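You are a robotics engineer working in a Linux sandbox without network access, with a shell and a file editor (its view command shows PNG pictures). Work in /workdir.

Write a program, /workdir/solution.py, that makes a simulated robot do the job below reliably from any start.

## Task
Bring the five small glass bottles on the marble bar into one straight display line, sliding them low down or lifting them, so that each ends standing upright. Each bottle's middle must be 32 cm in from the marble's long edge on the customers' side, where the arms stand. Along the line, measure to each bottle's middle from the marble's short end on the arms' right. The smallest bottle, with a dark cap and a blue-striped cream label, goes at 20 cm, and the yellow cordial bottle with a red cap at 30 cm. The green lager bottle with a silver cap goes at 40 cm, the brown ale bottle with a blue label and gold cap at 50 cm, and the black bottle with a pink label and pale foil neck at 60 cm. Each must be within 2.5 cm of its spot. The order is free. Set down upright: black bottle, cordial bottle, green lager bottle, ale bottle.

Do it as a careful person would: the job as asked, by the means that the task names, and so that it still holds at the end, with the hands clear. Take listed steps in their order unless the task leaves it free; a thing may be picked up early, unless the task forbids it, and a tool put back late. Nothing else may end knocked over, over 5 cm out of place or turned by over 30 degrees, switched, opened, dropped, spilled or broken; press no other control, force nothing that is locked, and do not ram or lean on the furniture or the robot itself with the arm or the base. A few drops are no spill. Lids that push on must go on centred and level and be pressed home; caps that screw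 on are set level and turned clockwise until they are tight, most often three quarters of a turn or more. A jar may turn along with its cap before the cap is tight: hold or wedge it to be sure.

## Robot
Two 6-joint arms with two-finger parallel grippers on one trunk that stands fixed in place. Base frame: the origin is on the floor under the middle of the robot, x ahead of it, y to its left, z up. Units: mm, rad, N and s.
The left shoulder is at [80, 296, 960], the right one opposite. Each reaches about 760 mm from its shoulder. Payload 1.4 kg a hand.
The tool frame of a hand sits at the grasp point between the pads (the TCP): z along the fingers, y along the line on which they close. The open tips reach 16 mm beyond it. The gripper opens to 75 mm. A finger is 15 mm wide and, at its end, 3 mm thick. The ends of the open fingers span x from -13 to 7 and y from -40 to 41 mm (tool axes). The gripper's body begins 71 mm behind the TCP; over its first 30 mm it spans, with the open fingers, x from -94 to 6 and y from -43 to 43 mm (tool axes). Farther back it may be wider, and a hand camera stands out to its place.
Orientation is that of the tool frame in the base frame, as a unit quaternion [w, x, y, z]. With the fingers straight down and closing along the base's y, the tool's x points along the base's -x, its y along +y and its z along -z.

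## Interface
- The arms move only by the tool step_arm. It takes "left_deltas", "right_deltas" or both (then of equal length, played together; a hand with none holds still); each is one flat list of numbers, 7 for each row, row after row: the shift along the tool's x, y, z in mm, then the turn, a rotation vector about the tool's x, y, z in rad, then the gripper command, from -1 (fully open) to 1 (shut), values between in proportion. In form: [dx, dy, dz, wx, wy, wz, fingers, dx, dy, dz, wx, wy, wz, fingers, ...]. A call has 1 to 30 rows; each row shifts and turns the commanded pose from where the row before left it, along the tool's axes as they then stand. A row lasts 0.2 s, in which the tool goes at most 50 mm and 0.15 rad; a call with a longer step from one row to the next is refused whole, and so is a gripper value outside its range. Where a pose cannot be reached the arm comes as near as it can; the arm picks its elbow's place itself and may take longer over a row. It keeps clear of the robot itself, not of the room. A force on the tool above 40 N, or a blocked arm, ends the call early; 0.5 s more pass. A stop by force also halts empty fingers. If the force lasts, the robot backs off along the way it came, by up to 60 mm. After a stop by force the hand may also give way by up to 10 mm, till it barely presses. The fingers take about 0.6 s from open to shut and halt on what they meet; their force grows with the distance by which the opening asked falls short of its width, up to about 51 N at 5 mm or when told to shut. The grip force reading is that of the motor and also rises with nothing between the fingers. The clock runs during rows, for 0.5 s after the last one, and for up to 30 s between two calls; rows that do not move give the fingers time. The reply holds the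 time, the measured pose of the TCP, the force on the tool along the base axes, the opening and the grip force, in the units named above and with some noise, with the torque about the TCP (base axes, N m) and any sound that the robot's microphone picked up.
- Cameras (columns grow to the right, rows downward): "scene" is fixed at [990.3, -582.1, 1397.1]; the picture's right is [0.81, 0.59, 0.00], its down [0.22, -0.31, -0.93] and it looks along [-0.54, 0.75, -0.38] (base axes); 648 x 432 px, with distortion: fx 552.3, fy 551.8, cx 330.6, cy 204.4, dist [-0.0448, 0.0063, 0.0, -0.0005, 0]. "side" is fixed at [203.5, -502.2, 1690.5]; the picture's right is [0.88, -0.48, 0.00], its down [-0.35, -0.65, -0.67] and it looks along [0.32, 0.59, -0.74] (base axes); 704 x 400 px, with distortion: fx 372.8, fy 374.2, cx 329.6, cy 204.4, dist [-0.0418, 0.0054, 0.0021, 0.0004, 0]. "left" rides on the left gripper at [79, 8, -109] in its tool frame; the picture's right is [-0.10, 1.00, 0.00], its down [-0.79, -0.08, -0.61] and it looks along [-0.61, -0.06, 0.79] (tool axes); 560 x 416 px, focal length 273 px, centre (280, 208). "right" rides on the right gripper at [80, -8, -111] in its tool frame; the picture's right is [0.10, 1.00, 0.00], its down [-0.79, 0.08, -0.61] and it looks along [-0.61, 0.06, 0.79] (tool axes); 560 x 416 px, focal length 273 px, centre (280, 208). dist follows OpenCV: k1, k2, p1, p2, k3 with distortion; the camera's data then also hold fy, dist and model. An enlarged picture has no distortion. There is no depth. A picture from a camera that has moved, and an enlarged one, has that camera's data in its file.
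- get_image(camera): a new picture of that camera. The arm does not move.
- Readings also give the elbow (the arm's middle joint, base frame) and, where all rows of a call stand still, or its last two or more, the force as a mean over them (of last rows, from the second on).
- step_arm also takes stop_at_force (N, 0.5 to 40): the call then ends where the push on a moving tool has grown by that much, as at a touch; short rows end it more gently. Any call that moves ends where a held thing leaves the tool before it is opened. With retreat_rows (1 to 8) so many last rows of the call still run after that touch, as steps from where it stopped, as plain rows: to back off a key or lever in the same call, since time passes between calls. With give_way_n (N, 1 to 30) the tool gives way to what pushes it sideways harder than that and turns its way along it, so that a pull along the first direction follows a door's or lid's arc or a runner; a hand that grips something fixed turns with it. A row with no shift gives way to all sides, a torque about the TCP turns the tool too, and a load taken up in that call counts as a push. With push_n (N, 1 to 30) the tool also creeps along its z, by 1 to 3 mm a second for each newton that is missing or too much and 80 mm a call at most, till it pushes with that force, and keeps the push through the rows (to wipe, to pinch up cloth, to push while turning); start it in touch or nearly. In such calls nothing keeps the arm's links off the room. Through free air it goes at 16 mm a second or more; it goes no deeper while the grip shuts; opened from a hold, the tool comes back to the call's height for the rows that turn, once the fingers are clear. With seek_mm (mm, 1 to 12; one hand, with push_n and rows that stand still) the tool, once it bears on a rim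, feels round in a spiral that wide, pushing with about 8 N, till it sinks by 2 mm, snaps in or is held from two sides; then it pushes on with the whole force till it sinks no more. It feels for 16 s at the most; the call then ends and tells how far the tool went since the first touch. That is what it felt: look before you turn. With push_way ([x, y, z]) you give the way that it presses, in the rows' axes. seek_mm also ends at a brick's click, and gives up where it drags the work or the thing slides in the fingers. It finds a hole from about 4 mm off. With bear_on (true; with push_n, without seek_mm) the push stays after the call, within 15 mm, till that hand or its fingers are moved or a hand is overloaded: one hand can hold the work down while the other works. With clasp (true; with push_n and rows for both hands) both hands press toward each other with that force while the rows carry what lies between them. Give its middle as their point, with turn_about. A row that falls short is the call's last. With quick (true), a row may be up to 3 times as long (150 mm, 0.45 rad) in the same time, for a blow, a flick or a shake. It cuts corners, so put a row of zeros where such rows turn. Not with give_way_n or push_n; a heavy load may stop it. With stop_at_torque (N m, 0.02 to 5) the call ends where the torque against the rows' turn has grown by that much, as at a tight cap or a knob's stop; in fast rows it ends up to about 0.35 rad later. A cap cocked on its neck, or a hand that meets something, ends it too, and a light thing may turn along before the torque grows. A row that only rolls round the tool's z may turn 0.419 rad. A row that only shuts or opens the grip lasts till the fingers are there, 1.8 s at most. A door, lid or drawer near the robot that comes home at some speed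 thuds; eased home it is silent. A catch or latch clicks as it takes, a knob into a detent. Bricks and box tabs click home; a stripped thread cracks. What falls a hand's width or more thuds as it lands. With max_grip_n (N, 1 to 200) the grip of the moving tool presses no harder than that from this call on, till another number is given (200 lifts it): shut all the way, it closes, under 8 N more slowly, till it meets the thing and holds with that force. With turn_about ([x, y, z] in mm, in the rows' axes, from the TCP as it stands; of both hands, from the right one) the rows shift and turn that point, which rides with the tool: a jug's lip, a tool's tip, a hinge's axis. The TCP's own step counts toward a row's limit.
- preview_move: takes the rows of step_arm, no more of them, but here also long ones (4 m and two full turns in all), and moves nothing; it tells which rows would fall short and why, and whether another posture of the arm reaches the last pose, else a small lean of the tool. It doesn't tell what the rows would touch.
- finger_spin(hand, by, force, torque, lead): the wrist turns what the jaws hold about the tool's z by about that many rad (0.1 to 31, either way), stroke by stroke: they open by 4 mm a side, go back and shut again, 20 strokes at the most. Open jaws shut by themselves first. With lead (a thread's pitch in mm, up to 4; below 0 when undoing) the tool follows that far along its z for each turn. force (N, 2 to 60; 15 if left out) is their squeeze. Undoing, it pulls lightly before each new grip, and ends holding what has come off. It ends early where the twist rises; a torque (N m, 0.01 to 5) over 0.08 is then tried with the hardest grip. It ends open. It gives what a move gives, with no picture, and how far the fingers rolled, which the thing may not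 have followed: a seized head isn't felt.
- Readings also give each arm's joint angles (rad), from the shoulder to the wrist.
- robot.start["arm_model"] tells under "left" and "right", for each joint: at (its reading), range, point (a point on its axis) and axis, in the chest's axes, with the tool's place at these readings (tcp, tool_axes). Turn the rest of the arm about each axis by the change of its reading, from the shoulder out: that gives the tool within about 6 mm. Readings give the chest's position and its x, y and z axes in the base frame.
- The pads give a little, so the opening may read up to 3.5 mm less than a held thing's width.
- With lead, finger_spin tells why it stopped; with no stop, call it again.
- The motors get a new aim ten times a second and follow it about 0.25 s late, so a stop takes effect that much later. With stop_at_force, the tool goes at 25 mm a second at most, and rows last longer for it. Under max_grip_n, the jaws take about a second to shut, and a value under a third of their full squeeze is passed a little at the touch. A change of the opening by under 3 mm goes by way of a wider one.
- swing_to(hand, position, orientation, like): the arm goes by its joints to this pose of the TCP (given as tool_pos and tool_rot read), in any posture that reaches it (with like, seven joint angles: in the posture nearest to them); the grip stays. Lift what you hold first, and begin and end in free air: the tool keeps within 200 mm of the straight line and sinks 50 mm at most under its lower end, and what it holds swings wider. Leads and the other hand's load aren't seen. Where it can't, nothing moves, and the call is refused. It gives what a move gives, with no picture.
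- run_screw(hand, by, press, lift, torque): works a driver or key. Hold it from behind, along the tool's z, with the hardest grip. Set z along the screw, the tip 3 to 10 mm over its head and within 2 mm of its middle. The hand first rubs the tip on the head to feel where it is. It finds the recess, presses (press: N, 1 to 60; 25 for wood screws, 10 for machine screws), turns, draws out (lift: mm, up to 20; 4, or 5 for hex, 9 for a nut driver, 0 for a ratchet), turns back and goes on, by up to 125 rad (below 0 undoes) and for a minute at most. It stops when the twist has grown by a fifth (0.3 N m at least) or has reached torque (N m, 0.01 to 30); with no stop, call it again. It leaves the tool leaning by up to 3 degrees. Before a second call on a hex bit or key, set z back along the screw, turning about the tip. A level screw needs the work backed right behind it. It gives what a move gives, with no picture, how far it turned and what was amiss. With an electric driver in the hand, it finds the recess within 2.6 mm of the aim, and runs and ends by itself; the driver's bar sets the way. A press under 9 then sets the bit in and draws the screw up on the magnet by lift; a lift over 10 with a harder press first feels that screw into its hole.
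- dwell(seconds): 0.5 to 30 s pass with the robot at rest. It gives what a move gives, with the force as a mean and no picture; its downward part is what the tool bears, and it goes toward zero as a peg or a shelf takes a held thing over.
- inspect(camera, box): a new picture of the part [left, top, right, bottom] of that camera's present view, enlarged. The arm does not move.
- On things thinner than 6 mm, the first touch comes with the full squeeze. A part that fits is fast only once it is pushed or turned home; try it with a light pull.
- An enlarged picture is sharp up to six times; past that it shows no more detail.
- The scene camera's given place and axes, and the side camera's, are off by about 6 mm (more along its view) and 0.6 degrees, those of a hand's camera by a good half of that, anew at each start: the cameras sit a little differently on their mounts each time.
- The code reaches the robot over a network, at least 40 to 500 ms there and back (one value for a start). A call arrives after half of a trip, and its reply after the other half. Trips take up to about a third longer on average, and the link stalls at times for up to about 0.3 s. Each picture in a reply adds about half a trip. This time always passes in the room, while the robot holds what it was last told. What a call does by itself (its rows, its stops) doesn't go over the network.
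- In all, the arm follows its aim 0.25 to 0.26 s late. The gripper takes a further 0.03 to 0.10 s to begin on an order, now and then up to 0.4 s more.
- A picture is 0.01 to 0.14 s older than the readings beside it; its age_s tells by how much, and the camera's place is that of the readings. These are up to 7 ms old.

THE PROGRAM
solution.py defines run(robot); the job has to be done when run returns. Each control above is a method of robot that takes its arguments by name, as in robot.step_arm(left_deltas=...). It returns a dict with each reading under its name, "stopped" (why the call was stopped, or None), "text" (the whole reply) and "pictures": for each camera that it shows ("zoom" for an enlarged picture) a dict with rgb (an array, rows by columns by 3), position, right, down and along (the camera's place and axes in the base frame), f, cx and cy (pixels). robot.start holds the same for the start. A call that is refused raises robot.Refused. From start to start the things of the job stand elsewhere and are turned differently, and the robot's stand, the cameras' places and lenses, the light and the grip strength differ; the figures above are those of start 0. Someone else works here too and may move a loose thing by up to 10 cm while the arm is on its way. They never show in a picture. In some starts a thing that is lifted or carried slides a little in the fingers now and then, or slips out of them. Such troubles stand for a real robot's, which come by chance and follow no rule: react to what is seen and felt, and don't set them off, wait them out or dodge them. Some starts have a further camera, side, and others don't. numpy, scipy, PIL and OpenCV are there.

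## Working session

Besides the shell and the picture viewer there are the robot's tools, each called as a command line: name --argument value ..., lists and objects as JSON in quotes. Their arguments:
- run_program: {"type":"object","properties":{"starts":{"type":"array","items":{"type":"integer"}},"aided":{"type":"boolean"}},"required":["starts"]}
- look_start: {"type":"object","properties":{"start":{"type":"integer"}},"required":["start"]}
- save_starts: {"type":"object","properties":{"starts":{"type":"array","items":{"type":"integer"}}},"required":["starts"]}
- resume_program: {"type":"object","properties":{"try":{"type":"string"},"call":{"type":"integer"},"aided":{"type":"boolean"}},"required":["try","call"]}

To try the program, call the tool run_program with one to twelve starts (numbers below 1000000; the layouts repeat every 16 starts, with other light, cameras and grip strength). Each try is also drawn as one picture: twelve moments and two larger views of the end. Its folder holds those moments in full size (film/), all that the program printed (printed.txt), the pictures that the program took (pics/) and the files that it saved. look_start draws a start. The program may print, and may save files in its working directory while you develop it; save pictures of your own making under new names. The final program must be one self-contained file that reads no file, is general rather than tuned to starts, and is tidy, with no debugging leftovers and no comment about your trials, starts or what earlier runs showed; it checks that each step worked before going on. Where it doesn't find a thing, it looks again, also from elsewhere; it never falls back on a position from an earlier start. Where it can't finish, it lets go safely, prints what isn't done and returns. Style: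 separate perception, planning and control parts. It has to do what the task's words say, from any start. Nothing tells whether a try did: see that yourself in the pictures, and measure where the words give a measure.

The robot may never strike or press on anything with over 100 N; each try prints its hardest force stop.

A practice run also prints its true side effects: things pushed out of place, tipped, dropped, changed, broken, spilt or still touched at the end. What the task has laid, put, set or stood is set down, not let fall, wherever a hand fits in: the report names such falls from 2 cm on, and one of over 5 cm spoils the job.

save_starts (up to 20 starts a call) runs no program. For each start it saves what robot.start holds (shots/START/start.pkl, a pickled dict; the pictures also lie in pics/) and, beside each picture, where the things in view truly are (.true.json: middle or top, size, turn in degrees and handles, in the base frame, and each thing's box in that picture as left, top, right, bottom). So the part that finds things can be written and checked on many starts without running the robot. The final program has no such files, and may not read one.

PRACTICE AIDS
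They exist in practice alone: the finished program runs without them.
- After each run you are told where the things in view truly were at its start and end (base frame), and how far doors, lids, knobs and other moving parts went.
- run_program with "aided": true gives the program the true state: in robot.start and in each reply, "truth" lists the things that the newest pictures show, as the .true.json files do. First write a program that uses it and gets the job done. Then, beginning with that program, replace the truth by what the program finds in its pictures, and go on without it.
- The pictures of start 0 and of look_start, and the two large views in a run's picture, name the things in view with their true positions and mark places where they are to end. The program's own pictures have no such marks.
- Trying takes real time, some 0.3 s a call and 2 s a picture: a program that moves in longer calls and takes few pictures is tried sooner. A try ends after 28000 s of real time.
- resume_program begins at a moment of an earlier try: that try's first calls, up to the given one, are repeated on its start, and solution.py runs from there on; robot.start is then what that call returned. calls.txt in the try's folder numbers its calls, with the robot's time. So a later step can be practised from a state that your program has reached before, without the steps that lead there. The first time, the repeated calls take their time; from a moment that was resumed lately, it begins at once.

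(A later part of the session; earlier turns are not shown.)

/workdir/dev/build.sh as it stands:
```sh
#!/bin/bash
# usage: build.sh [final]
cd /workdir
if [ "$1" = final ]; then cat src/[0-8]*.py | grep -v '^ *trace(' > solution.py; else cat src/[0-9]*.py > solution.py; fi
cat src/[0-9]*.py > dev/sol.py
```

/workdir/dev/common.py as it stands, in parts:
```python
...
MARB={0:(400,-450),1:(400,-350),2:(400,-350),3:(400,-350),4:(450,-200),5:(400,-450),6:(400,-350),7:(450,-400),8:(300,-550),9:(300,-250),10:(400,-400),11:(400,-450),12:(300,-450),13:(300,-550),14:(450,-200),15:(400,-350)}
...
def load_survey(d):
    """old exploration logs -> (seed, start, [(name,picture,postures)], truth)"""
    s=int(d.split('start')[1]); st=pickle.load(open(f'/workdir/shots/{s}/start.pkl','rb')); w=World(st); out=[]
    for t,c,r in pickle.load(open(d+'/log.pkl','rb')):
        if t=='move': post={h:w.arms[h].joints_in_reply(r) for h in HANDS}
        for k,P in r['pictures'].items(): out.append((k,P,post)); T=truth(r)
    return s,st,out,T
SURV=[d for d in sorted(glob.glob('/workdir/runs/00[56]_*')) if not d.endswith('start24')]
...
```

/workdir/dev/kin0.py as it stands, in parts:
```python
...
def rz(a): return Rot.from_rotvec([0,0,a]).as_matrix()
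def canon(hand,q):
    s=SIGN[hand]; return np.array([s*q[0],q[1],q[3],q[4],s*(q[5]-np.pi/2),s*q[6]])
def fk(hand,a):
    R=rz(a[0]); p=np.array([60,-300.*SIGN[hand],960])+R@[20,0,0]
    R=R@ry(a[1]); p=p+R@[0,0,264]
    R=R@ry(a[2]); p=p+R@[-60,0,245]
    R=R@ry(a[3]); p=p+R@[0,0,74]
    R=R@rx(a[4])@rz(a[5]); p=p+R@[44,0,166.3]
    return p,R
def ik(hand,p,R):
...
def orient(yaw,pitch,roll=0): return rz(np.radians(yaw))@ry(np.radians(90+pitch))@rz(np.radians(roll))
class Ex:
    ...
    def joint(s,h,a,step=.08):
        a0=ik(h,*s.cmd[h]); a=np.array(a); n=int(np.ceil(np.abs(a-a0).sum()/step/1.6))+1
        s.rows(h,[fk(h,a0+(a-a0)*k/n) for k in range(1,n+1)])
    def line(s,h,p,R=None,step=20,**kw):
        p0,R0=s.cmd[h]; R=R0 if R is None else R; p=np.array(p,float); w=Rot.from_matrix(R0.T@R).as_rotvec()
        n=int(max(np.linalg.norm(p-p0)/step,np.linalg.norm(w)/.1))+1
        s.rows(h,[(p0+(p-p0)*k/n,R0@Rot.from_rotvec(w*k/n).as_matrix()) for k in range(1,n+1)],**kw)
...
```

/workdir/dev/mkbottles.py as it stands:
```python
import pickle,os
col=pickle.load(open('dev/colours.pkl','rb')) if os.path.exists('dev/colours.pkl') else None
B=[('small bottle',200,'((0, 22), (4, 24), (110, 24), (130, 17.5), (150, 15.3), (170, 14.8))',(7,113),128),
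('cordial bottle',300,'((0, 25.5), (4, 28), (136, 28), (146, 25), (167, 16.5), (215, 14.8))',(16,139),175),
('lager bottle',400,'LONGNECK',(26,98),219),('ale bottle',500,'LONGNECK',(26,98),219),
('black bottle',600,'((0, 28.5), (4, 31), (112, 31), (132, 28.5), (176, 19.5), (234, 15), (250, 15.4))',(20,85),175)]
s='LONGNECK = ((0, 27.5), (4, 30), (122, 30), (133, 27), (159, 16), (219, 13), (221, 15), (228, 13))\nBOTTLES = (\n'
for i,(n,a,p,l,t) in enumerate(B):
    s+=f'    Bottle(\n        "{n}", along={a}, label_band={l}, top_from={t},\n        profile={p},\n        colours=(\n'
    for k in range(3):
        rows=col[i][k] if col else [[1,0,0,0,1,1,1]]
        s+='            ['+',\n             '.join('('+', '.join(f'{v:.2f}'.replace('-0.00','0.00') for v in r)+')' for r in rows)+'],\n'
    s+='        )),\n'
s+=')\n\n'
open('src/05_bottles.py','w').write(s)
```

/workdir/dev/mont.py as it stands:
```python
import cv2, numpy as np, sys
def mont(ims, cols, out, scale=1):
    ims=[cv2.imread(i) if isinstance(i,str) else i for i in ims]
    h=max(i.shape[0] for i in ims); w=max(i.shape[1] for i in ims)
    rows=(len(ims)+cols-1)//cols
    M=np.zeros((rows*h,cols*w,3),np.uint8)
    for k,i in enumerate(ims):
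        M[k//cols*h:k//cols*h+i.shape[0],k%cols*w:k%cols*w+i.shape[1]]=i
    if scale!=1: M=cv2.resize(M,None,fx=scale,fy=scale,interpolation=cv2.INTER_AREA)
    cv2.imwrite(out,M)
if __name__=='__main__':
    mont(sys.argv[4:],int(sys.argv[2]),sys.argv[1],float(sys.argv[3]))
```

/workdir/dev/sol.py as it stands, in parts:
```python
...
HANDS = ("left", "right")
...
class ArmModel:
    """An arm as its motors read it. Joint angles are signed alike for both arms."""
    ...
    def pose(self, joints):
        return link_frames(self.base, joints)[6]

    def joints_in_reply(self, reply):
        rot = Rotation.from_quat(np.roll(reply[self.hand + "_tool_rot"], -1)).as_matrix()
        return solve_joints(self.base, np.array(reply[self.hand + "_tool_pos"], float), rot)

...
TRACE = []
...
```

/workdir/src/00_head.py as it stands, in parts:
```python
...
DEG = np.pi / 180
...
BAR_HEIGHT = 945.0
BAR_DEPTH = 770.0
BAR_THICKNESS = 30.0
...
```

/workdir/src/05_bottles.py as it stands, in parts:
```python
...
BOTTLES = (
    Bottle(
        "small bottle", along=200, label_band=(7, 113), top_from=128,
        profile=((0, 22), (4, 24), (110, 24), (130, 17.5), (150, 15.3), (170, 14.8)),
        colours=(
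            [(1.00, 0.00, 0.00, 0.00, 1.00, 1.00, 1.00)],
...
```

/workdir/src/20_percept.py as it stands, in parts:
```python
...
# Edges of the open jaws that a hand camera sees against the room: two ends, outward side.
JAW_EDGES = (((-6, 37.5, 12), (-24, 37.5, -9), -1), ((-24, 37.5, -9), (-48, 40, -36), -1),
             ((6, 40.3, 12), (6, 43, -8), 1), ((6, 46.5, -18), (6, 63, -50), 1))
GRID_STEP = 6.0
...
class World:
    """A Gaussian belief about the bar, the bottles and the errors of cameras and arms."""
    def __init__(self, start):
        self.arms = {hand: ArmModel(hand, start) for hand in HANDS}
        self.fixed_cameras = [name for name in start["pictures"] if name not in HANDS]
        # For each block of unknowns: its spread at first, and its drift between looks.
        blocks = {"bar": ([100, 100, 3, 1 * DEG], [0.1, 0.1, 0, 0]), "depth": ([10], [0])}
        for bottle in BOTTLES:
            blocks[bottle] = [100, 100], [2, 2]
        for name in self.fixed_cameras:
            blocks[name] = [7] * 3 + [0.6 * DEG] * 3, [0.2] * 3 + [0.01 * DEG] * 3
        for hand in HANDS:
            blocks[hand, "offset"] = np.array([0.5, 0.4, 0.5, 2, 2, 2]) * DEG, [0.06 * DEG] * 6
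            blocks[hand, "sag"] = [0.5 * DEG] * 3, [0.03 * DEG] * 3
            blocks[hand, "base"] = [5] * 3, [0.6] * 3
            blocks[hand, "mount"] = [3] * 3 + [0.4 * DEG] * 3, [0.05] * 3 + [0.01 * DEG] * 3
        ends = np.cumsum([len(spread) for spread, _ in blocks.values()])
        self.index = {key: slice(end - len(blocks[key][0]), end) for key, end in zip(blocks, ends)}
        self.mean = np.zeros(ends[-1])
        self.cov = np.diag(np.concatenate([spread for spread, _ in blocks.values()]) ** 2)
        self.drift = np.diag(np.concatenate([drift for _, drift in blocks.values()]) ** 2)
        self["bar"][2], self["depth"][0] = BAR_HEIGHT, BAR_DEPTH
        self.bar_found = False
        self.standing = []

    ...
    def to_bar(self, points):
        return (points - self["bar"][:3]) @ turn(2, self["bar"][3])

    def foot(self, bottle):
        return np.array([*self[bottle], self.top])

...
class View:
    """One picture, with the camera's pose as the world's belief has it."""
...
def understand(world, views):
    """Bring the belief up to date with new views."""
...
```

```bash
cd /workdir && cat > dev/fit3.py <<'E'
from common import *
D=pickle.load(open('dev/poses.pkl','rb'))
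G={(d['s'],d['h']):d for d in D}
R=[]
for (s,h),d in G.items():
    st=pickle.load(open(f'/workdir/shots/{s}/start.pkl','rb')); a=ArmModel(h,st); q=a.joints_in_reply(st)
    pred=a.pose(q)[0]-a.pose(q+d['off']*DEG)[0]
    R.append(d['base']-pred)
    if s>31: print(s,h,a.pose(q)[0].round(),d['off'],d['base'],R[-1])
print(np.mean(R,0),np.std(R,0))
E
python3 dev/fit3.py
```

```text
32 left [299. 244. 885.] [-0.33  0.07  0.11 -1.04 -1.55  1.83] [-9.08 -2.19  0.56] [-4.95  1.58 -1.02]
32 right [ 300. -246.  884.] [ 0.42  0.03  0.14 -0.12  0.81 -0.75] [-1.67 -0.71  1.12] [-1.94 -1.93  0.37]
33 left [296. 247. 889.] [-0.08 -0.16 -0.26 -2.65  0.73 -2.33] [-14.58   3.18   0.82] [-2.43 -3.45  0.62]
33 right [ 299. -244.  884.] [ 0.51 -0.01  0.23  2.14  0.88  0.85] [ 5.78 -0.72 -0.74] [-4.29 -2.52  0.2 ]
35 left [300. 246. 885.] [-0.04  0.01  0.14  1.79  0.13 -2.86] [ 5.1   3.33 -1.91] [-3.09  2.19 -0.96]
35 right [ 300. -244.  884.] [ 0.35 -0.    0.    0.73  1.35 -0.29] [-1.15  0.55 -0.04] [-3.71 -2.68  0.39]
36 left [306. 298. 885.] [ 0.06 -0.12 -0.06  0.54 -0.57 -1.92] [-2.35 -0.21 -0.34] [-4.1   0.23  0.72]
36 right [ 398. -301.  884.] [-0.64  0.23  0.41  0.21 -2.66  1.76] [-1.75 -3.59 -0.12] [-5.1   1.72 -2.44]
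38 left [307. 302. 896.] [-0.24  0.24  0.36  2.   -1.16  2.88] [ 3.09 -2.69 -0.68] [-7.52  1.89 -1.01]
38 right [ 311. -248.  896.] [ 0.54  0.05  0.28  3.86  1.26 -0.44] [11.82 -1.06 -1.99] [-5.59 -5.98 -0.77]
39 left [306. 301. 885.] [ 0.44 -0.05  0.12 -0.73  2.38  1.05] [-3.08  1.62 -0.86] [-0.63 -2.57 -1.55]
39 right [ 306. -300.  884.] [ 0.38  0.11  0.19 -1.19  1.72 -0.14] [-3.35  4.98  1.79] [ 0.38  1.5  -0.09]
40 left [ 306.  302. 1033.] [-0.62 -0.09 -0.06  1.82 -2.31  0.39] [ 1.83 -1.99  0.57] [-5.65  2.4   2.79]
40 right [ 236. -464. 1035.] [-0.43  0.15  0.27  2.62 -1.69 -0.04] [ 7.92 -0.58 -1.33] [ 0.27  8.96 -1.8 ]
41 left [ 237.  463. 1035.] [-0.05  0.01  0.21  1.97 -0.29 -0.73] [ 4.5   0.39 -1.03] [-3.03 -4.9  -0.36]
41 right [ 379. -408.  885.] [ 0.08 -0.    0.29  0.72 -0.27  0.63] [ 2.92 -1.55 -0.51] [-1.13  1.46 -1.03]
43 left [299. 244. 885.] [ 0.14 -0.03  0.04  0.05  1.01  4.6 ] [-3.51 -0.38  0.  ] [-4.18  0.93  0.13]
43 right [ 299. -244.  884.] [ 0.51  0.08  0.13 -1.82  3.    0.39] [-8.9   4.78  1.19] [-0.99  0.07 -0.98]
44 left [ 305.  301. 1032.] [-0.06  0.22 -0.05 -2.47 -1.25 -1.1 ] [-13.87   0.44   3.88] [-3.05  2.97  1.5 ]
44 right [ 236. -462. 1035.] [ 0.33 -0.14  0.03 -2.62  1.41 -1.49] [-13.41   2.52  -1.82] [-6.19 -7.19 -1.99]
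45 left [ 306.  300. 1033.] [-0.36  0.03  0.15  1.36 -1.99  1.12] [ 1.55 -3.51  0.11] [-4.51  1.63  0.75]
45 right [ 238. -462. 1034.] [ 0.16  0.    0.1   0.14 -0.37  0.43] [-2.1  -2.13  0.25] [-1.74  0.1  -0.22]
46 left [305. 300. 887.] [-0.18  0.06  0.12 -2.48 -1.45 -0.61] [-13.18  -2.66   1.69] [-3.48  0.21 -0.6 ]
46 right [ 399. -303.  885.] [ 0.13 -0.09  0.04  2.72 -0.07  0.93] [ 8.66 -1.84 -1.85] [-2.82 -0.12  0.75]
[-2.92 -0.25  0.09] [2.17 3.13 1.24]
```

```bash
cd /workdir && python3 - <<'E'
import re
p='src/20_percept.py'; s=open(p).read()
s=s.replace("""JAW_EDGES = (((-6, 37.5, 12), (-24, 37.5, -9), -1), ((-24, 37.5, -9), (-48, 40, -36), -1),
             ((6, 40.3, 12), (6, 43, -8), 1), ((6, 46.5, -18), (6, 63, -50), 1))""","""JAW_EDGES = (((-6, 36.9, 12), (-24, 37.2, -9), -1), ((-24, 37.2, -9), (-45, 38.6, -33), -1),
             ((6, 40.9, 12), (6, 45.3, -12), 1), ((6, 45.3, -12), (6, 60.5, -48), 1))""")
s=s.replace('"depth": ([10], [0])','"depth": ([4], [0])').replace('blocks[hand, "base"] = [5] * 3, [0.6] * 3','blocks[hand, "base"] = [9, 5, 3], [0.6] * 3')
open(p,'w').write(s)
p='src/00_head.py'; s=open(p).read(); s=s.replace('BAR_DEPTH = 770.0','BAR_DEPTH = 772.0'); open(p,'w').write(s)
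E
dev/build.sh; time python3 dev/calib.py 2>&1 | head -24
```

```text
20 0.0 [-2.    8.61 -2.    7.25] [-2.07  1.39  0.87  0.31] [1.74 0.81] [0.17 0.33] [ 2.59 -1.97 -1.2 ] [0.16 3.76 7.15]
21 0.0 [-10.     8.22   2.     7.95] [-9.65  1.42  0.32 -0.32] [1.85 0.67] [0.26 0.35] [ 4.55  0.87 -1.14] [-2.53  2.54  2.  ]
22 -0.5 [-8.    8.46  0.   10.17] [-7.   -0.38  0.53 -0.11] [2.22 0.7 ] [0.36 0.57] [ 0.54  3.98 -3.98] [ 1.92 -1.71 -0.76]
23 0.0 [ 0.   10.87  0.   10.49] [-1.83 -1.72 -0.95 -0.12] [2.24 1.42] [0.3  0.87] [-0.73  2.81 -2.78] [-2.39 -1.   -1.93]
25 0.0 [-2.    3.26  0.    8.69] [-3.71  0.39  0.09  0.08] [1.61 1.12] [0.3  0.59] [1.7  0.47 0.51] [-1.06  2.95  4.01]
26 0.0 [2.   6.05 4.   7.89] [-0.07 -0.19 -0.74 -0.15] [ 2.15 -1.29] [0.1  0.24] [ 1.93 -1.29 -2.79] [ 3.97 -0.27 -2.94]
27 0.0 [4.   8.55 0.   9.44] [-0.9  -0.63 -0.33 -0.08] [1.56 0.06] [0.25 0.54] [ 2.65  0.73 -0.83] [ 4.5  -1.2  -6.18]
28 0.0 [8.   3.4  2.   5.98] [ 3.89  0.72 -0.96 -0.02] [ 1.26 -0.37] [0.1  0.26] [ 1.23 -0.47 -1.03] [ 2.84 -2.67 -0.37]
29 0.0 [-2.    4.22  2.    4.17] [-0.95  1.52 -0.34  0.13] [ 1.02 -0.38] [0.34 0.29] [ 4.61 -1.2  -4.34] [ 2.5  -0.33  0.33]
30 0.0 [-2.    8.38  2.   11.26] [-1.24  0.25 -0.2  -0.02] [2.17 1.11] [0.6  0.42] [ 1.14 -0.61  2.5 ] [-0.24  0.49 -2.  ]
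31 0.5 [-4.    9.02  4.   10.9 ] [-6.16  2.53  0.83  0.1 ] [ 1.87 -0.22] [0.33 0.46] [ 2.42 -3.42 -3.09] [-0.19  0.7  -1.  ]
32 0.5 [4.   7.08 2.   8.68] [ 2.83 -0.73 -1.46  0.13] [2.64 3.32] [0.71 0.87] [ 1.17 -0.75 -2.63] [-1.22 -0.63  1.8 ]
33 0.5 [ 2.    5.38  2.   10.06] [-1.21  0.63  0.2   0.03] [1.44 0.13] [0.15 0.24] [-0.1   1.75 -2.47] [ 1.02 -4.15  1.93]
35 0.0 [-2.    7.29 -2.    8.81] [-3.74 -2.37 -0.72 -0.02] [2.15 1.61] [0.3  0.96] [ 1.76 -2.82  3.44] [ 3.64 -1.03 -4.3 ]
36 0.0 [ 0.    8.11 -4.   10.06] [-1.51 -0.54 -0.93  0.02] [2.05 0.98] [0.19 0.63] [ 0.44 -1.46  1.59] [ 1.12  2.78 -0.56]
38 -0.5 [-6.    7.37  2.   11.11] [-3.62  1.06 -0.48 -0.09] [1.96 0.95] [0.42 0.75] [ 1.86 -0.35 -1.54] [ 3.46  2.94 -0.98]
39 0.0 [-2.    8.57 -8.    9.47] [-3.01 -4.77 -1.7  -0.2 ] [2.33 2.01] [0.44 1.13] [-2.25  2.19  2.9 ] [-1.08  3.57 -0.02]
40 0.0 [-2.    3.48 -2.    6.22] [-4.82 -0.59 -0.92  0.18] [1.88 1.32] [0.86 1.1 ] [ 1.02 -4.24 -4.54] [-0.2  -1.6   1.53]
41 0.0 [-4.    2.69  4.    9.96] [-6.96  1.22  0.52 -0.  ] [1.02 0.7 ] [0.28 0.41] [-1.47  1.71  1.58] [-0.84  0.11  4.13]
43 0.0 [ 4.    6.98 -2.    8.11] [ 0.53 -2.42 -1.37 -0.06] [2.08 1.16] [0.26 1.  ] [2.22 0.85 0.12] [-3.95  0.75  1.03]
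44 0.0 [10.    2.33  0.    7.41] [ 4.61 -0.6  -2.21 -0.11] [2.03 1.16] [0.18 0.74] [ 1.84 -0.2  -2.09] [ 5.   -1.07  4.26]
45 0.0 [0.   2.32 0.   5.94] [-5.24  2.14 -0.18  0.1 ] [1.83 0.65] [0.53 0.36] [-3.27  1.88  0.18] [ 2.02 -2.31  1.69]
46 -0.5 [ 0.    7.48  4.   13.81] [-0.27 -1.03 -0.36 -0.12] [2.08 1.37] [0.45 0.4 ] [ 3.33 -2.99 -3.02] [-1.53  2.73  3.12]
[-0.5 -0.4 -0.2 -0.2 -0.1 -0.2 -0.2 -0.4 -0.5 -0.4 -0.2 -0.1  0.   0.2  0.1 -0.  -0.1 -0.3 -0.5 -0.5 -0.5 -0.5 -0.5 -0.4 -0.2 -0.3 -0.4 -0.5 -0.5 -0.3 -0.4 -0.4 -0.4 -0.3 -0.5 -0.5 -0.5 -0.4 -0.3
real	0m41.926s
user	0m40.945s
sys	0m0.852s
```

```bash
cd /workdir && cat > dev/gmm.py <<'E'
import pickle,numpy as np
np.set_printoptions(linewidth=200,suppress=True,precision=2)
S,_=pickle.load(open('dev/samples.pkl','rb')); floor=np.array([.16,.05,.05])
def em(X,K,seed):
    r=np.random.default_rng(seed); m=X[r.choice(len(X),K)]; s=np.tile(X.std(0),(K,1)); w=np.ones(K)/K
    for it in range(60):
        p=w*np.exp(-.5*(((X[:,None]-m)/s)**2).sum(2))/(s.prod(1)*15.75); t=p.sum(1,keepdims=True)+.01; g=p/t
        n=g.sum(0)+1e-6; w=n/n.sum(); m=g.T@X/n[:,None]; s=np.sqrt(np.einsum('nk,nkd->kd',g,(X[:,None]-m)**2)/n[:,None]); s=np.maximum(s,floor*.7)
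    return np.log(t).mean(),np.c_[w,m,np.hypot(s,floor*.6)][np.argsort(-w)]
col=[]
for b in S:
    col.append([])
    for k,X in enumerate(b):
        X=np.array(X); X=X[np.random.default_rng(0).permutation(len(X))[:4000]]
        ll,rows=max((em(X,(3,4,2)[k],i) for i in range(6)),key=lambda a:a[0]); col[-1].append(rows); print(len(X),round(ll,2))
pickle.dump(col,open('dev/colours.pkl','wb'))
E
python3 dev/gmm.py | tr '\n' ';' && python3 dev/mkbottles.py && dev/build.sh && cat src/05_bottles.py
cat > dev/t2.py <<'E'
from common import *
sel=sys.argv[1]
for d in SURV:
    s,st,pics,T=load_survey(d); w=World(st)
    L=[p for p in pics if p[0]=='left']; R=[p for p in pics if p[0]=='right']; F={p[0]:p for p in pics if p[0] not in HANDS}
    use=eval(sel); t=time.time(); V=[View(w,*p) for p in use]; understand(w,V); t=time.time()-t
    if not w.bar_found: print(s,'no bar',sol.TRACE[-1]); continue
    _,total,best,places,shares=sol.TRACE[-1]
    marg=[total.max()-np.compress(np.linalg.norm(places[i]-places[i][best[i]],axis=1)>25,total,i).max() for i in range(5)]
    err=[np.linalg.norm(w.to_bar(w.foot(b))-(T[b]-[*MARB[s%16],945])) if b in w.standing else -1 for b in BOTTLES]
    print(s,'%.1fs'%t,'err',np.round(err),'score',np.round([sh[best] for sh in shares],1),'margin',np.round(marg,1),'bar',np.round(sol.TRACE[-2][2::2],1),'BAD' if max(err)>10 else '')
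E
python3 dev/t2.py "[L[0],R[0],F['scene']]"
```

```text
2008 2.53;4000 2.4;4000 2.92;3237 2.11;4000 2.66;3166 2.95;4000 1.66;4000 1.57;920 3.04;4000 2.97;4000 1.98;937 1.47;4000 2.9;3947 3.52;4000 4.78;LONGNECK = ((0, 27.5), (4, 30), (122, 30), (133, 27), (159, 16), (219, 13), (221, 15), (228, 13))
BOTTLES = (
    Bottle(
        "small bottle", along=200, label_band=(7, 113), top_from=128,
        profile=((0, 22), (4, 24), (110, 24), (130, 17.5), (150, 15.3), (170, 14.8)),
        colours=(
            [(0.41, -0.86, 0.11, 0.06, 0.22, 0.05, 0.05),
             (0.30, -1.40, 0.18, 0.15, 0.19, 0.05, 0.05),
             (0.29, -1.76, 0.27, 0.21, 0.20, 0.06, 0.07)],
            [(0.38, -0.45, 0.06, 0.10, 0.18, 0.05, 0.05),
             (0.27, -1.02, 0.11, 0.10, 0.32, 0.05, 0.06),
             (0.25, -1.76, 0.24, 0.19, 0.22, 0.06, 0.07),
             (0.11, -1.33, -0.10, -0.11, 0.19, 0.08, 0.07)],
            [(0.72, -1.56, 0.21, 0.18, 0.20, 0.05, 0.06),
             (0.28, -1.12, 0.11, 0.06, 0.26, 0.05, 0.05)],
        )),
    Bottle(
        "cordial bottle", along=300, label_band=(16, 139), top_from=175,
        profile=((0, 25.5), (4, 28), (136, 28), (146, 25), (167, 16.5), (215, 14.8)),
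        colours=(
            [(0.54, -1.36, 0.13, 0.43, 0.25, 0.05, 0.11),
             (0.30, -1.25, 0.08, 0.17, 0.35, 0.05, 0.07),
             (0.16, -0.53, 0.03, 0.05, 0.24, 0.05, 0.05)],
            [(0.41, -0.68, 0.04, 0.32, 0.18, 0.05, 0.05),
             (0.33, -1.62, 0.16, 0.56, 0.21, 0.05, 0.10),
             (0.23, -1.23, 0.10, 0.35, 0.21, 0.05, 0.09),
             (0.03, -1.27, -0.10, 0.77, 0.19, 0.05, 0.11)],
            [(0.73, -1.22, 0.54, 0.22, 0.19, 0.06, 0.05),
             (0.27, -1.04, 0.40, 0.09, 0.18, 0.08, 0.06)],
        )),
    Bottle(
        "lager bottle", along=400, label_band=(26, 98), top_from=219,
        profile=LONGNECK,
        colours=(
            [(0.51, -1.67, -0.60, 0.33, 0.20, 0.13, 0.06),
             (0.35, -1.41, -0.36, 0.22, 0.18, 0.14, 0.05),
             (0.14, -0.73, -0.08, 0.09, 0.35, 0.07, 0.06)],
            [(0.36, -0.31, -0.02, 0.08, 0.19, 0.05, 0.05),
             (0.31, -1.73, -0.57, 0.34, 0.18, 0.14, 0.07),
             (0.17, -0.89, 0.17, 0.60, 0.28, 0.08, 0.30),
             (0.16, -1.31, -0.26, 0.19, 0.21, 0.10, 0.05)],
            [(0.77, -0.99, 0.02, 0.09, 0.25, 0.05, 0.06),
             (0.23, -0.22, -0.04, -0.05, 0.30, 0.05, 0.05)],
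        )),
    Bottle(
        "ale bottle", along=500, label_band=(26, 98), top_from=219,
        profile=LONGNECK,
        colours=(
            [(0.56, -1.00, 0.09, 0.07, 0.21, 0.05, 0.05),
             (0.28, -1.54, 0.15, 0.16, 0.17, 0.05, 0.05),
             (0.16, -1.90, 0.22, 0.24, 0.21, 0.05, 0.06)],
            [(0.30, -1.11, 0.09, 0.07, 0.26, 0.05, 0.05),
             (0.28, -1.39, -0.30, -0.29, 0.19, 0.08, 0.06),
             (0.22, -1.97, 0.21, 0.18, 0.21, 0.06, 0.06),
             (0.19, -1.07, -0.11, -0.13, 0.27, 0.07, 0.07)],
            [(0.65, -1.51, 0.28, 0.89, 0.26, 0.05, 0.14),
             (0.35, -0.97, 0.21, 0.58, 0.32, 0.05, 0.12)],
        )),
    Bottle(
        "black bottle", along=600, label_band=(20, 85), top_from=175,
        profile=((0, 28.5), (4, 31), (112, 31), (132, 28.5), (176, 19.5), (234, 15), (250, 15.4)),
        colours=(
            [(0.43, -1.99, 0.09, 0.12, 0.27, 0.05, 0.05),
             (0.40, -1.55, 0.05, 0.07, 0.30, 0.05, 0.05),
             (0.17, -2.19, 0.13, 0.14, 0.35, 0.07, 0.09)],
            [(0.47, -0.98, 0.43, 0.06, 0.18, 0.05, 0.05),
             (0.36, -1.59, 0.06, 0.07, 0.16, 0.05, 0.05),
             (0.12, -1.26, 0.35, 0.07, 0.17, 0.07, 0.05),
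             (0.06, -1.99, 0.09, 0.13, 0.25, 0.05, 0.06)],
            [(0.90, -0.75, 0.04, 0.09, 0.17, 0.05, 0.05),
             (0.10, -0.46, 0.03, 0.05, 0.15, 0.05, 0.05)],
        )),
)

20 3.2s err [3. 2. 3. 2. 2.] score [4.2 6.5 3.9 4.2 5. ] margin [1.2 7.2 3.6 4.4 4.8] bar [2.5 0.9] 
21 3.0s err [2. 2. 2. 3. 1.] score [4.2 7.2 5.1 4.3 4.6] margin [2.3 7.1 5.1 3.8 4.3] bar [2.2 1.8] 
22 3.1s err [3. 4. 3. 3. 4.] score [2.9 6.3 5.1 5.8 4.5] margin [3.1 5.7 3.5 3.4 4.6] bar [2.4 1.7] 
23 3.2s err [2. 3. 3. 1. 3.] score [4.7 7.9 6.8 2.4 4.1] margin [4.3 5.8 7.2 1.1 3.2] bar [2.6 1.8] 
25 3.2s err [17.  3.  2.  3.  2.] score [4.6 6.6 4.2 5.9 6.5] margin [4.4 6.9 4.5 5.2 6.5] bar [1.3 1.4] BAD
26 3.1s err [3. 3. 4. 4. 4.] score [6.3 7.7 5.7 6.2 5.6] margin [4.8 6.4 5.5 6.5 4.3] bar [2.1 1.6] 
27 3.1s err [2. 4. 4. 4. 5.] score [3.2 6.8 4.3 4.3 3.2] margin [2.5 5.9 5.2 4.3 2.8] bar [2.3 2. ] 
28 3.1s err [2. 2. 1. 2. 2.] score [3.7 8.5 7.2 5.4 6.1] margin [3.7 9.  6.5 5.4 5.9] bar [1.4 1.6] 
29 3.1s err [1. 1. 1. 1. 2.] score [7.1 7.8 5.9 6.1 5.8] margin [6.4 7.7 6.3 5.4 4.8] bar [1.7 1. ] 
30 3.1s err [ 3.  2. 27.  3.  3.] score [3.5 7.5 2.8 3.2 2.5] margin [2.4 7.9 0.8 2.4 0.5] bar [2.7 1.5] BAD
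31 3.8s err [2. 3. 3. 3. 3.] score [3.8 3.8 5.9 3.8 6.8] margin [3.7 3.8 5.7 2.8 5.2] bar [2.3 2. ] 
32 4.2s err [3. 3. 3. 4. 6.] score [5.7 8.  7.  5.5 5.2] margin [6.5 6.8 7.2 5.7 5.1] bar [2.1 1.5] 
33 4.0s err [1. 2. 2. 2. 2.] score [3.4 8.1 3.8 4.9 4.3] margin [3.4 8.9 4.3 4.3 4.4] bar [1.8 2.2] 
35 4.0s err [2. 2. 1. 2. 2.] score [4.6 7.2 6.2 6.  4.1] margin [4.6 7.5 4.7 7.2 3.1] bar [2.4 2.1] 
36 3.7s err [2. 3. 3. 3. 2.] score [5.5 7.8 4.9 5.7 6.7] margin [5.9 8.3 4.5 6.9 6.9] bar [2.4 2. ] 
38 3.8s err [1. 2. 1. 1. 2.] score [5.  5.1 5.7 6.  5.8] margin [4.8 6.1 6.7 5.1 3.8] bar [2.5 2.6] 
39 3.9s err [2. 5. 4. 7. 7.] score [5.8 7.9 7.6 3.2 5.8] margin [5.8 7.  8.  3.2 4.6] bar [2.7 1.9] 
40 3.9s err [1. 2. 2. 4. 3.] score [7.1 5.9 6.7 4.1 7.8] margin [7.6 6.1 6.6 4.3 8.2] bar [1.4 1.4] 
41 3.8s err [1. 2. 2. 2. 2.] score [7.7 7.  6.8 6.6 7.7] margin [7.6 6.3 6.9 5.7 6.5] bar [1.3 2.5] 
43 3.8s err [2. 2. 3. 3. 4.] score [4.7 8.2 6.1 4.9 5.9] margin [2.8 9.4 6.5 4.6 6.4] bar [2.4 1.4] 
44 3.8s err [2. 2. 2. 2. 2.] score [4.8 9.  8.2 6.6 6.5] margin [ 5.2 11.4  7.4  6.7  6.3] bar [1.3 1.4] 
45 3.7s err [1. 1. 1. 2. 2.] score [7.2 7.8 7.4 7.5 6.8] margin [5.9 8.3 8.4 6.8 7.1] bar [1.  1.3] 
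46 3.7s err [2. 2. 3. 4. 3.] score [5.2 8.7 5.1 3.5 4.3] margin [ 3.5 10.7  3.5  1.8  1.9] bar [2.  2.3] 
```

```bash
cd /workdir && (python3 dev/t2.py "[L[0],R[0],L[4],R[4],L[3],R[3],F['scene']]" > /tmp/a.txt & python3 dev/t2.py "[L[0],R[0],L[4],R[4],F['scene']]" > /tmp/b.txt; wait; cut -c1-110 /tmp/a.txt; echo; cut -c1-110 /tmp/b.txt)
```

```text
20 6.6s err [2. 2. 2. 2. 2.] score [12.7 15.9  9.1 10.8 15.4] margin [11.  18.3  9.8 13.4 14.7] bar [4.5 3.6] 
21 7.0s err [2. 2. 2. 3. 3.] score [12.7 17.7 12.9 10.2 15.3] margin [13.  17.5 13.6 10.5 14.8] bar [4.4 4.8] 
22 7.2s err [2. 3. 2. 3. 4.] score [ 8.1 12.6 10.4 12.6 11.4] margin [ 9.1 12.5 13.  11.  11.5] bar [4.5 4.8] 
23 6.4s err [2. 3. 3. 2. 3.] score [14.  17.9 17.3  5.3 12.4] margin [13.9 14.9 20.9  5.4 10.7] bar [5.6 4.7] 
25 7.7s err [1. 2. 2. 2. 1.] score [13.2 15.9  9.7 12.6 14.7] margin [13.2 15.9 10.8 13.4 14.8] bar [1.4 3.4] 
26 6.6s err [2. 3. 3. 3. 3.] score [11.4 17.5 12.5 15.2 14.4] margin [11.6 17.1 12.4 15.6 11.3] bar [3.  4.5] 
27 6.4s err [2. 2. 2. 1. 2.] score [ 8.2 18.8 12.8  9.7 10.8] margin [ 8.8 20.5 17.3 10.4 10.3] bar [4.4 4.3] 
28 6.3s err [2. 1. 2. 2. 1.] score [ 7.4 18.2 15.4 13.4 14.8] margin [ 7.4 19.5 15.5 12.6 14.8] bar [1.4 3.4] 
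29 6.3s err [1. 1. 2. 2. 2.] score [13.1 19.4 15.3 12.4 14.9] margin [11.7 19.  17.1 13.5 14.9] bar [1.6 2.3] 
30 7.6s err [2. 2. 3. 3. 3.] score [11.1 18.1 11.1  5.3  5.4] margin [10.9 19.3  9.8  4.7  4.2] bar [5.  6.1] 
31 7.4s err [1. 3. 2. 3. 2.] score [10.2 12.9 14.6  8.7 15.8] margin [10.2 15.6 15.3  8.8 10.6] bar [4.4 5.5] 
32 7.4s err [4. 4. 5. 7. 8.] score [12.  20.1 16.8 13.6 10.9] margin [13.2 24.4 21.8 15.4 12.3] bar [3.2 4.1] 
33 7.7s err [1. 1. 1. 1. 2.] score [ 9.4 18.7 10.8 12.9 10.7] margin [ 9.4 21.9 11.1 15.3 10.8] bar [2.6 5.2] 
35 7.0s err [2. 2. 2. 3. 4.] score [11.8 18.9 18.1 15.2 11.3] margin [11.8 20.5 18.4 17.5 11.4] bar [3.4 5.2] 
36 6.9s err [1. 2. 2. 2. 2.] score [14.1 19.3 10.8 14.7 16.6] margin [15.2 22.9 12.8 18.5 18.3] bar [4.1 4.4] 
38 6.6s err [1. 2. 1. 2. 3.] score [13.7 14.9 16.1 14.5 15.4] margin [15.  18.1 19.9 15.1 17.3] bar [3.9 5.6] 
39 6.6s err [2. 4. 4. 6. 6.] score [15.9 18.7 18.6  9.8 14. ] margin [17.1 21.3 20.  11.5 13.8] bar [4.3 4.8] 
40 6.8s err [1. 2. 3. 4. 2.] score [ 9.1 18.2 15.5 11.2 17.2] margin [ 9.5 19.4 15.3 11.5 18.8] bar [1.4 3.1] 
41 6.7s err [1. 1. 2. 2. 1.] score [17.1 18.5 16.2 13.3 16.9] margin [17.  18.7 17.2 13.2 15.9] bar [1.3 4.7] 
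43 6.5s err [2. 2. 2. 4. 5.] score [10.7 19.4 16.9 11.6 14.6] margin [12.2 21.8 20.9 12.2 15.2] bar [3.3 3.6] 
44 6.4s err [2. 2. 2. 2. 3.] score [ 8.7 18.6 18.2 15.  15.6] margin [ 8.8 23.4 19.1 16.1 15.7] bar [1.3 3.1] 
45 6.4s err [1. 1. 2. 2. 3.] score [11.6 20.  18.3 16.8 18. ] margin [10.3 20.5 19.4 16.2 19.1] bar [1.  2.8] 
46 6.5s err [1. 2. 2. 3. 2.] score [14.3 18.3 14.6  5.9  8.4] margin [14.7 18.5 12.8  2.4  5.7] bar [3.4 6.5] 

20 4.4s err [2. 1. 3. 3. 2.] score [ 8.1 10.9  6.8  7.6 10.8] margin [ 3.4 13.   6.9  8.9  7.4] bar [3.3 2.9] 
21 4.4s err [2. 3. 2. 3. 3.] score [ 8.3 12.6  9.6  7.5 10. ] margin [ 6.6 11.4  9.6  7.8  9.6] bar [3.5 3.3] 
22 4.7s err [2. 3. 2. 3. 3.] score [4.3 8.8 8.5 9.  7.5] margin [ 3.4  8.4 10.4  6.   6.9] bar [3.7 3.6] 
23 4.6s err [2. 3. 2. 2. 3.] score [ 9.5 12.  11.9  3.9  7.8] margin [ 9.6  8.5 13.6  4.1  5.7] bar [4.2 3.2] 
25 4.4s err [2. 2. 2. 3. 3.] score [ 8.9 10.7  6.5  9.5 11.5] margin [ 8.4 10.7  8.2  9.9 10.6] bar [1.4 3. ] 
26 4.9s err [2. 2. 3. 3. 3.] score [ 8.6 12.8 10.5 10.7  9.6] margin [ 7.8 12.3  9.4 10.7  7.2] bar [2.6 2.9] 
27 4.7s err [2. 2. 3. 2. 2.] score [ 5.3 13.   9.2  7.4  6.7] margin [ 5.6 12.4 12.9  7.1  7. ] bar [3.5 3.2] 
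28 4.8s err [2. 2. 2. 1. 1.] score [ 6.  13.9 10.   9.6 11. ] margin [ 6.  13.6 10.  10.2 10.9] bar [1.4 2.5] 
29 4.4s err [1. 1. 2. 1. 2.] score [10.9 13.8 10.4  9.3 10.1] margin [ 9.7 12.1 10.3  9.4  8.9] bar [1.7 1.6] 
30 4.3s err [2. 2. 3. 3. 3.] score [ 7.  12.4  6.6  5.2  4.1] margin [ 7.5 12.   4.9  5.2  3. ] bar [3.9 3.9] 
31 4.3s err [1. 2. 3. 3. 2.] score [ 6.7  8.8 11.1  5.1 11.3] margin [ 6.7 10.  10.5  3.7  7.5] bar [3.4 4.1] 
32 4.4s err [5. 5. 5. 8. 9.] score [ 8.6 14.2 11.9  9.4  7.8] margin [ 9.9 16.4 15.8 10.5  9.1] bar [2.9 2.7] 
33 4.5s err [1. 1. 1. 1. 2.] score [ 6.6 13.9  6.5  8.5  7.1] margin [ 6.6 15.7  6.9  9.7  7.1] bar [2.4 3.7] 
35 4.5s err [3. 2. 2. 3. 5.] score [ 7.4 12.6 12.4 10.8  7.4] margin [ 6.4 14.   9.2 12.6  7.5] bar [3.2 3.9] 
36 4.5s err [2. 2. 2. 3. 3.] score [ 9.5 13.4  7.9 10.4 11.7] margin [ 8.7 15.7  8.2 12.3 11.9] bar [3.4 3.7] 
38 4.5s err [1. 2. 1. 2. 3.] score [ 8.5  9.5 11.7 10.9 10.2] margin [ 7.3 11.2 14.9 10.1 12.1] bar [3.6 4.4] 
39 4.5s err [2. 5. 4. 7. 6.] score [10.6 12.7 12.7  6.3  9.4] margin [11.1 12.6 14.5  7.4  8.4] bar [3.7 3.2] 
40 4.3s err [1. 2. 3. 3. 2.] score [ 8.5 11.9 10.   9.  13.1] margin [ 8.9 13.1  9.9  9.4 14.4] bar [1.4 2.1] 
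41 4.5s err [1. 2. 2. 2. 3.] score [12.1 11.8 11.  10.9 12.9] margin [12.  12.2 12.  11.  12. ] bar [1.3 4.1] 
43 4.6s err [2. 2. 3. 3. 4.] score [ 7.2 14.  11.9  9.1  9.3] margin [ 8.2 15.8 13.4  9.7  9.9] bar [3.1 2.5] 
44 4.7s err [2. 2. 2. 2. 2.] score [ 6.4 14.1 12.6 11.1 11.9] margin [ 6.5 17.9 14.2 11.2 12.4] bar [1.3 2.3] 
45 4.6s err [1. 2. 2. 2. 3.] score [10.  13.8 12.9 12.4 12.3] margin [ 8.8 14.4 12.2 10.7 13.1] bar [1. 2.] 
46 4.9s err [1. 2. 3. 3. 2.] score [ 9.4 13.6  9.5  5.7  6.4] margin [ 9.8 13.5  8.9  2.1  3.7] bar [3.  4.6] 
```

```bash
cd /workdir && cat dev/kin0.py > solution.py && cat >> solution.py <<'E'
import io,contextlib
def run(robot):
    e=Ex(robot); h='right'; L=[]
    def go(a,tag,step=.08):
        with contextlib.redirect_stdout(io.StringIO()): e.joint(h,a,step)
        r=e.last; L.append((tag,np.array(a),r))
        if 'out of reach' in r['text']: print(tag,a,'OUT'); e.cmd[h]=pose(r,h)
    def wait(tag): L.append((tag,L[-1][1],robot.dwell(seconds=1)))
    with contextlib.redirect_stdout(io.StringIO()):
        p=e.cmd[h][0]
        if p[2]<990: e.line(h,p+[-30,0,10]); e.line(h,[p[0]-30,p[1],1000])
    go([ik(h,*e.cmd[h])[0],-.5,1.41,1.5,0,0],'up'); go([-.5,-.5,1.41,1.5,0,0],'side')
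    for reach in (450,680):
        R=orient(-30,10); a=ik(h,np.array([60+reach*np.cos(-.5236),-300+reach*np.sin(-.5236),1040]),R)
        go(a,'out'); wait('w'); wait('w')
        for d in (.01,.02,.03,.05,.04,.03,.02,.01,0,-.02): go(a+d*np.array([1,1,-1,1,-1,1]),'d%.2f'%d); 
        wait('w')
    R=orient(-30,0)
    for reach in (720,740,748,752,754,756):
        a=ik(h,np.array([60+reach*np.cos(-.5236),-300+reach*np.sin(-.5236),1055]),R); go(a,'r%d'%reach)
    wait('w')
    go([-.5,-.5,1.41,1.5,0,0],'side'); wait('w')
    pickle.dump(L,open('log.pkl','wb'))
E
echo ok
```

```text
ok
```

run_program --starts '[4,14,20]' --aided true

```text
start 4: the program ran to its end; ended at 66 s after 42 calls; force stops 0; side effects: none; picture: runs/009_start4/film.png
truly, at the start (base frame, mm): sealed dash bottle middle [640.0, -181.0, 1030.0], turned -90.0 degrees; marble bar serving end top [800.0, 700.0, 945.0], turned -90.0 degrees; sealed cordial bottle middle [597.0, -58.0, 1053.0], turned -167.0 degrees; sealed beer bottle middle [683.0, -4.0, 1059.0], turned -168.0 degrees; sealed ale bottle middle [540.0, 59.0, 1059.0], turned 9.0 degrees; sealed sparkling wine bottle middle [531.0, 226.0, 1070.0], turned -114.0 degrees
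truly, at the end (base frame, mm): sealed dash bottle middle [640.0, -181.0, 1030.0], turned -90.0 degrees; marble bar serving end top [800.0, 700.0, 945.0], turned -90.0 degrees; sealed cordial bottle middle [597.0, -58.0, 1053.0], turned -167.0 degrees; sealed beer bottle middle [683.0, -4.0, 1059.0], turned -168.0 degrees; sealed ale bottle middle [540.0, 59.0, 1059.0], turned 9.0 degrees; sealed sparkling wine bottle middle [531.0, 226.0, 1070.0], turned -114.0 degrees

start 14: the program ran to its end; ended at 79 s after 42 calls; force stops 0; side effects: none; picture: runs/009_start14/film.png
truly, at the start (base frame, mm): sealed dash bottle middle [589.0, 186.0, 1030.0], turned -161.0 degrees; marble bar serving end top [800.0, 700.0, 945.0], turned -90.0 degrees; sealed cordial bottle middle [539.0, 372.0, 1053.0], turned -35.0 degrees; sealed beer bottle middle [727.0, 423.0, 1059.0], turned 22.0 degrees; sealed ale bottle middle [509.0, 497.0, 1059.0], turned 141.0 degrees; sealed sparkling wine bottle middle [665.0, 556.0, 1070.0], turned 50.0 degrees
truly, at the end (base frame, mm): sealed dash bottle middle [589.0, 186.0, 1030.0], turned -161.0 degrees; marble bar serving end top [800.0, 700.0, 945.0], turned -90.0 degrees; sealed cordial bottle middle [539.0, 372.0, 1053.0], turned -35.0 degrees; sealed beer bottle middle [727.0, 423.0, 1059.0], turned 22.0 degrees; sealed ale bottle middle [509.0, 497.0, 1059.0], turned 141.0 degrees; sealed sparkling wine bottle middle [665.0, 556.0, 1070.0], turned 50.0 degrees

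start 20: the program ran to its end; ended at 72 s after 42 calls; force stops 0; side effects: none; picture: runs/009_start20/film.png
truly, at the start (base frame, mm): sealed dash bottle middle [640.0, -181.0, 1030.0], turned -90.0 degrees; marble bar serving end top [800.0, 700.0, 945.0], turned -90.0 degrees; sealed cordial bottle middle [597.0, -58.0, 1053.0], turned -167.0 degrees; sealed beer bottle middle [683.0, -4.0, 1059.0], turned -168.0 degrees; sealed ale bottle middle [540.0, 59.0, 1059.0], turned 9.0 degrees; sealed sparkling wine bottle middle [531.0, 226.0, 1070.0], turned -114.0 degrees
truly, at the end (base frame, mm): sealed dash bottle middle [640.0, -181.0, 1030.0], turned -90.0 degrees; marble bar serving end top [800.0, 700.0, 945.0], turned -90.0 degrees; sealed cordial bottle middle [597.0, -58.0, 1053.0], turned -167.0 degrees; sealed beer bottle middle [683.0, -4.0, 1059.0], turned -168.0 degrees; sealed ale bottle middle [540.0, 59.0, 1059.0], turned 9.0 degrees; sealed sparkling wine bottle middle [531.0, 226.0, 1070.0], turned -114.0 degrees
```

```bash
cd /workdir && cat > /tmp/a.py <<'E'
import sys; sys.path.insert(0,'dev')
from kin0 import *
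np.set_printoptions(linewidth=200,suppress=True,precision=1)
for s in (4,20):
  print(s)
  for tag,a,r in pickle.load(open(f'runs/009_start{s}/log.pkl','rb'))[(0 if s==4 else 16):]:
    q=canon('right',r['right_joint angles']); p,R=pose(r,'right'); Z=rz(-a[0])
    print('%7s'%tag,((q-a)*1000).round().astype(int),Z@(p-fk('right',a)[0]),'fk',round(np.linalg.norm(fk('right',q)[0]-p),1),'F',(Z@r['right_wrist_force']).round().astype(int))
E
python3 /tmp/a.py
```

```text
4
     up [-25  -4 -14   6 -16 -12] [-2.1 -2.2  3.9] fk 0.1 F [1 2 2]
   side [ 4 -3 -7  6 -2 -3] [-1.9  0.8  1.3] fk 0.4 F [0 3 3]
    out [ -5 -10  -9  13  -7  -2] [-0.7 -1.   4.9] fk 0.6 F [1 0 2]
      w [ -5 -10  -9  15  -7  -2] [-0.8 -0.9  4.8] fk 0.5 F [0 0 1]
      w [ -5 -10  -7  15  -7  -2] [-0.8 -0.9  4.6] fk 0.9 F [0 0 3]
  d0.01 [-10  -6   1   0  -4  -8] [-0.9 -3.9  1.5] fk 0.7 F [-4 -1 -1]
  d0.02 [-9 -5  9 -3 -3 -8] [-1.8 -4.6 -0.9] fk 0.7 F [-3  0 -1]
  d0.03 [-3 -8  5  2  2 -6] [-1.7 -2.2  0.5] fk 0.1 F [-4  0 -2]
  d0.05 [-4 -9  8  0  3 -5] [-1.9 -3.1  0.9] fk 0.9 F [-3  1 -3]
  d0.04 [ 1 -1 -2  3 -4  4] [-0.1  0.7  0.6] fk 0.4 F [2 0 0]
  d0.03 [ 0  7 -5  6 -7 10] [ 0.8  1.7 -2.1] fk 0.3 F [4 1 0]
  d0.02 [  1   8 -10  12  -5   8] [ 1.1  1.5 -2.9] fk 1.2 F [3 1 0]
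  d0.01 [ 1  5 -8  8 -8  6] [ 0.8  1.8 -1.3] fk 0.8 F [4 0 0]
  d0.00 [ 2  9 -4  6  0  5] [ 0.8  1.5 -3.9] fk 0.7 F [4 0 1]
 d-0.02 [ -4  12  -5   4 -13   8] [ 1.4  0.6 -4.1] fk 0.2 F [4 0 0]
      w [ -4  12  -5   4 -11   8] [ 1.4  0.6 -4.2] fk 0.5 F [3 1 0]
    out [-3 -7 -2 -2 -2 -3] [-0.2 -2.7  5.2] fk 0.7 F [-9 -1 -1]
      w [-3 -7 -2 -2 -2 -3] [-0.1 -2.6  5.4] fk 0.5 F [-7 -1 -1]
      w [-3 -7 -2 -2 -2 -3] [-0.2 -2.5  5.4] fk 0.5 F [-6  0 -2]
  d0.01 [ -6 -13   8  -5  -2  -5] [-1.5 -4.3  5.8] fk 0.3 F [-7 -1 -1]
  d0.02 [ -4 -13   7  -5   2   1] [-1.3 -3.   5.6] fk 0.6 F [-2 -1  0]
  d0.03 [ -3 -14   8  -4   2  -2] [-1.9 -3.5  5.7] fk 0.8 F [-10   0  -1]
  d0.05 [ -2 -22  18 -10   3  -5] [-2.3 -2.9  7.2] fk 0.9 F [-10   0  -1]
  d0.04 [  2 -14   8   3  -6   5] [-2.4  1.8  3.4] fk 1.2 F [1 1 0]
  d0.03 [ 0 -4 -2 10 -7 10] [-1.1  1.8  0.3] fk 0.9 F [-1  1  0]
  d0.02 [ 3  6 -7  8 -5  6] [ 0.4  3.  -3.4] fk 0.7 F [-2  0  0]
  d0.01 [  1  16 -12  14  -8   7] [ 1.2  2.5 -8. ] fk 0.6 F [8 1 1]
  d0.00 [ 2 16 -9 17 -9 10] [  0.8   3.1 -10.5] fk 0.1 F [9 1 0]
 d-0.02 [  1  17 -10  14 -10  10] [ 1.7  2.5 -9.7] fk 0.4 F [12 -1  2]
      w [ 1 15 -8 11 -8  8] [ 1.3  2.1 -9.2] fk 0.3 F [7 0 0]
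   r720 [ -3 -13   6  10   3  -2] [-2.3 -2.7  3.3] fk 0.6 F [-16   0  -2]
   r740 [-1 -9  0 -3  2 -2] [-0.9 -2.1  7.3] fk 0.7 F [-12  -1  -2]
   r748 [ -3 -18  18 -14   2  -2] [-1.7 -2.5  7.1] fk 0.7 F [-11  -1  -2]
   r752 [ -3 -20  19 -11   2  -2] [-1.6 -2.5  8.1] fk 0.6 F [-11   0  -2]
   r754 [-1 -9  0 -4  2 -2] [-0.5 -2.   7.3] fk 0.6 F [-15   1  -1]
   r756 [ -1 -21  19 -13   2  -2] [-1.3 -2.   8.2] fk 1.0 F [-9  0  0]
      w [ -1 -21  19 -13   2  -2] [-1.2 -2.   8.2] fk 1.0 F [-9  0 -1]
   side [ -3  -4   4 -11  -4   3] [1.3 0.7 1.2] fk 0.5 F [2 3 4]
      w [ -1  -4   4 -11  -4   3] [1.2 0.7 1.1] fk 0.3 F [0 1 2]
20
    out [ -1 -19  19 -16  -2  -2] [-2.3 -0.5  5.9] fk 0.8 F [-8  0 -3]
      w [  0 -19  17 -12   0  -2] [-2.3  0.   6.1] fk 0.8 F [-7 -1 -1]
      w [  0 -17  17 -12   0  -2] [-2.2  0.1  6.2] fk 0.9 F [-6  0 -1]
  d0.01 [ -1 -15   4  -3   5  -3] [-1.2 -2.3  7.7] fk 0.7 F [-4  0  0]
  d0.02 [  0 -18  14 -13   2  -4] [-2.  -1.7  8.3] fk 1.0 F [-3  0 -2]
  d0.03 [ -3 -16   8  -4   4  -4] [-1.6 -3.1  7.1] fk 0.3 F [-6  0 -1]
  d0.05 [ -2 -17   7  -3   3  -5] [-1.6 -3.3  7.6] fk 1.1 F [1 0 0]
  d0.04 [ 2 -5  1 -4 -2  4] [-0.1  1.7  4. ] fk 0.6 F [1 0 1]
  d0.03 [ 7  3  3 -4 -3  7] [-0.3  5.1 -3.6] fk 0.9 F [5 0 2]
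  d0.02 [ 5 12  4 -1 -3  6] [ 0.4  3.5 -9.8] fk 0.4 F [7 0 0]
  d0.01 [ 6 15 -3  5 -2  6] [  0.7   4.2 -10.2] fk 0.4 F [5 0 0]
  d0.00 [  7  21 -11  12  -2   3] [  1.9   5.6 -12.1] fk 0.8 F [ 4  1 -2]
 d-0.02 [ 5 13 -3  6 -6  6] [ 0.8  3.9 -8.6] fk 0.5 F [9 1 1]
      w [ 5 13 -3  6 -6  6] [ 0.9  3.7 -8.8] fk 0.7 F [6 0 0]
   r720 [ -3 -11   3  13   3  -5] [-2.  -3.2  3.6] fk 0.5 F [-10   0   0]
   r740 [  0 -16  14 -10   3  -5] [-1.7 -1.2  7.6] fk 0.7 F [-11   0  -2]
   r748 [ -1 -16  10  -7   3  -5] [-1.5 -1.6  9.8] fk 1.4 F [-12   0  -2]
   r752 [  0 -27  29 -18   3  -5] [-2.3 -1.3  8.9] fk 0.8 F [-8  0 -1]
   r754 [ -1 -17  12 -11   3  -5] [-1.3 -1.7  9. ] fk 0.3 F [-14   0  -2]
   r756 [ -1 -12   4  -6   2  -5] [-1.  -2.1  8.1] fk 0.5 F [-11   1   0]
      w [ -1 -12   2  -6   3  -5] [-1.  -1.6  8.4] fk 0.7 F [-6  0  1]
   side [  4 -10  16 -22   5   9] [ 2.   0.4 -0.5] fk 0.4 F [1 2 4]
      w [  6 -10  18 -20   5   9] [ 2.1  0.5 -0.6] fk 0.5 F [1 1 3]
```

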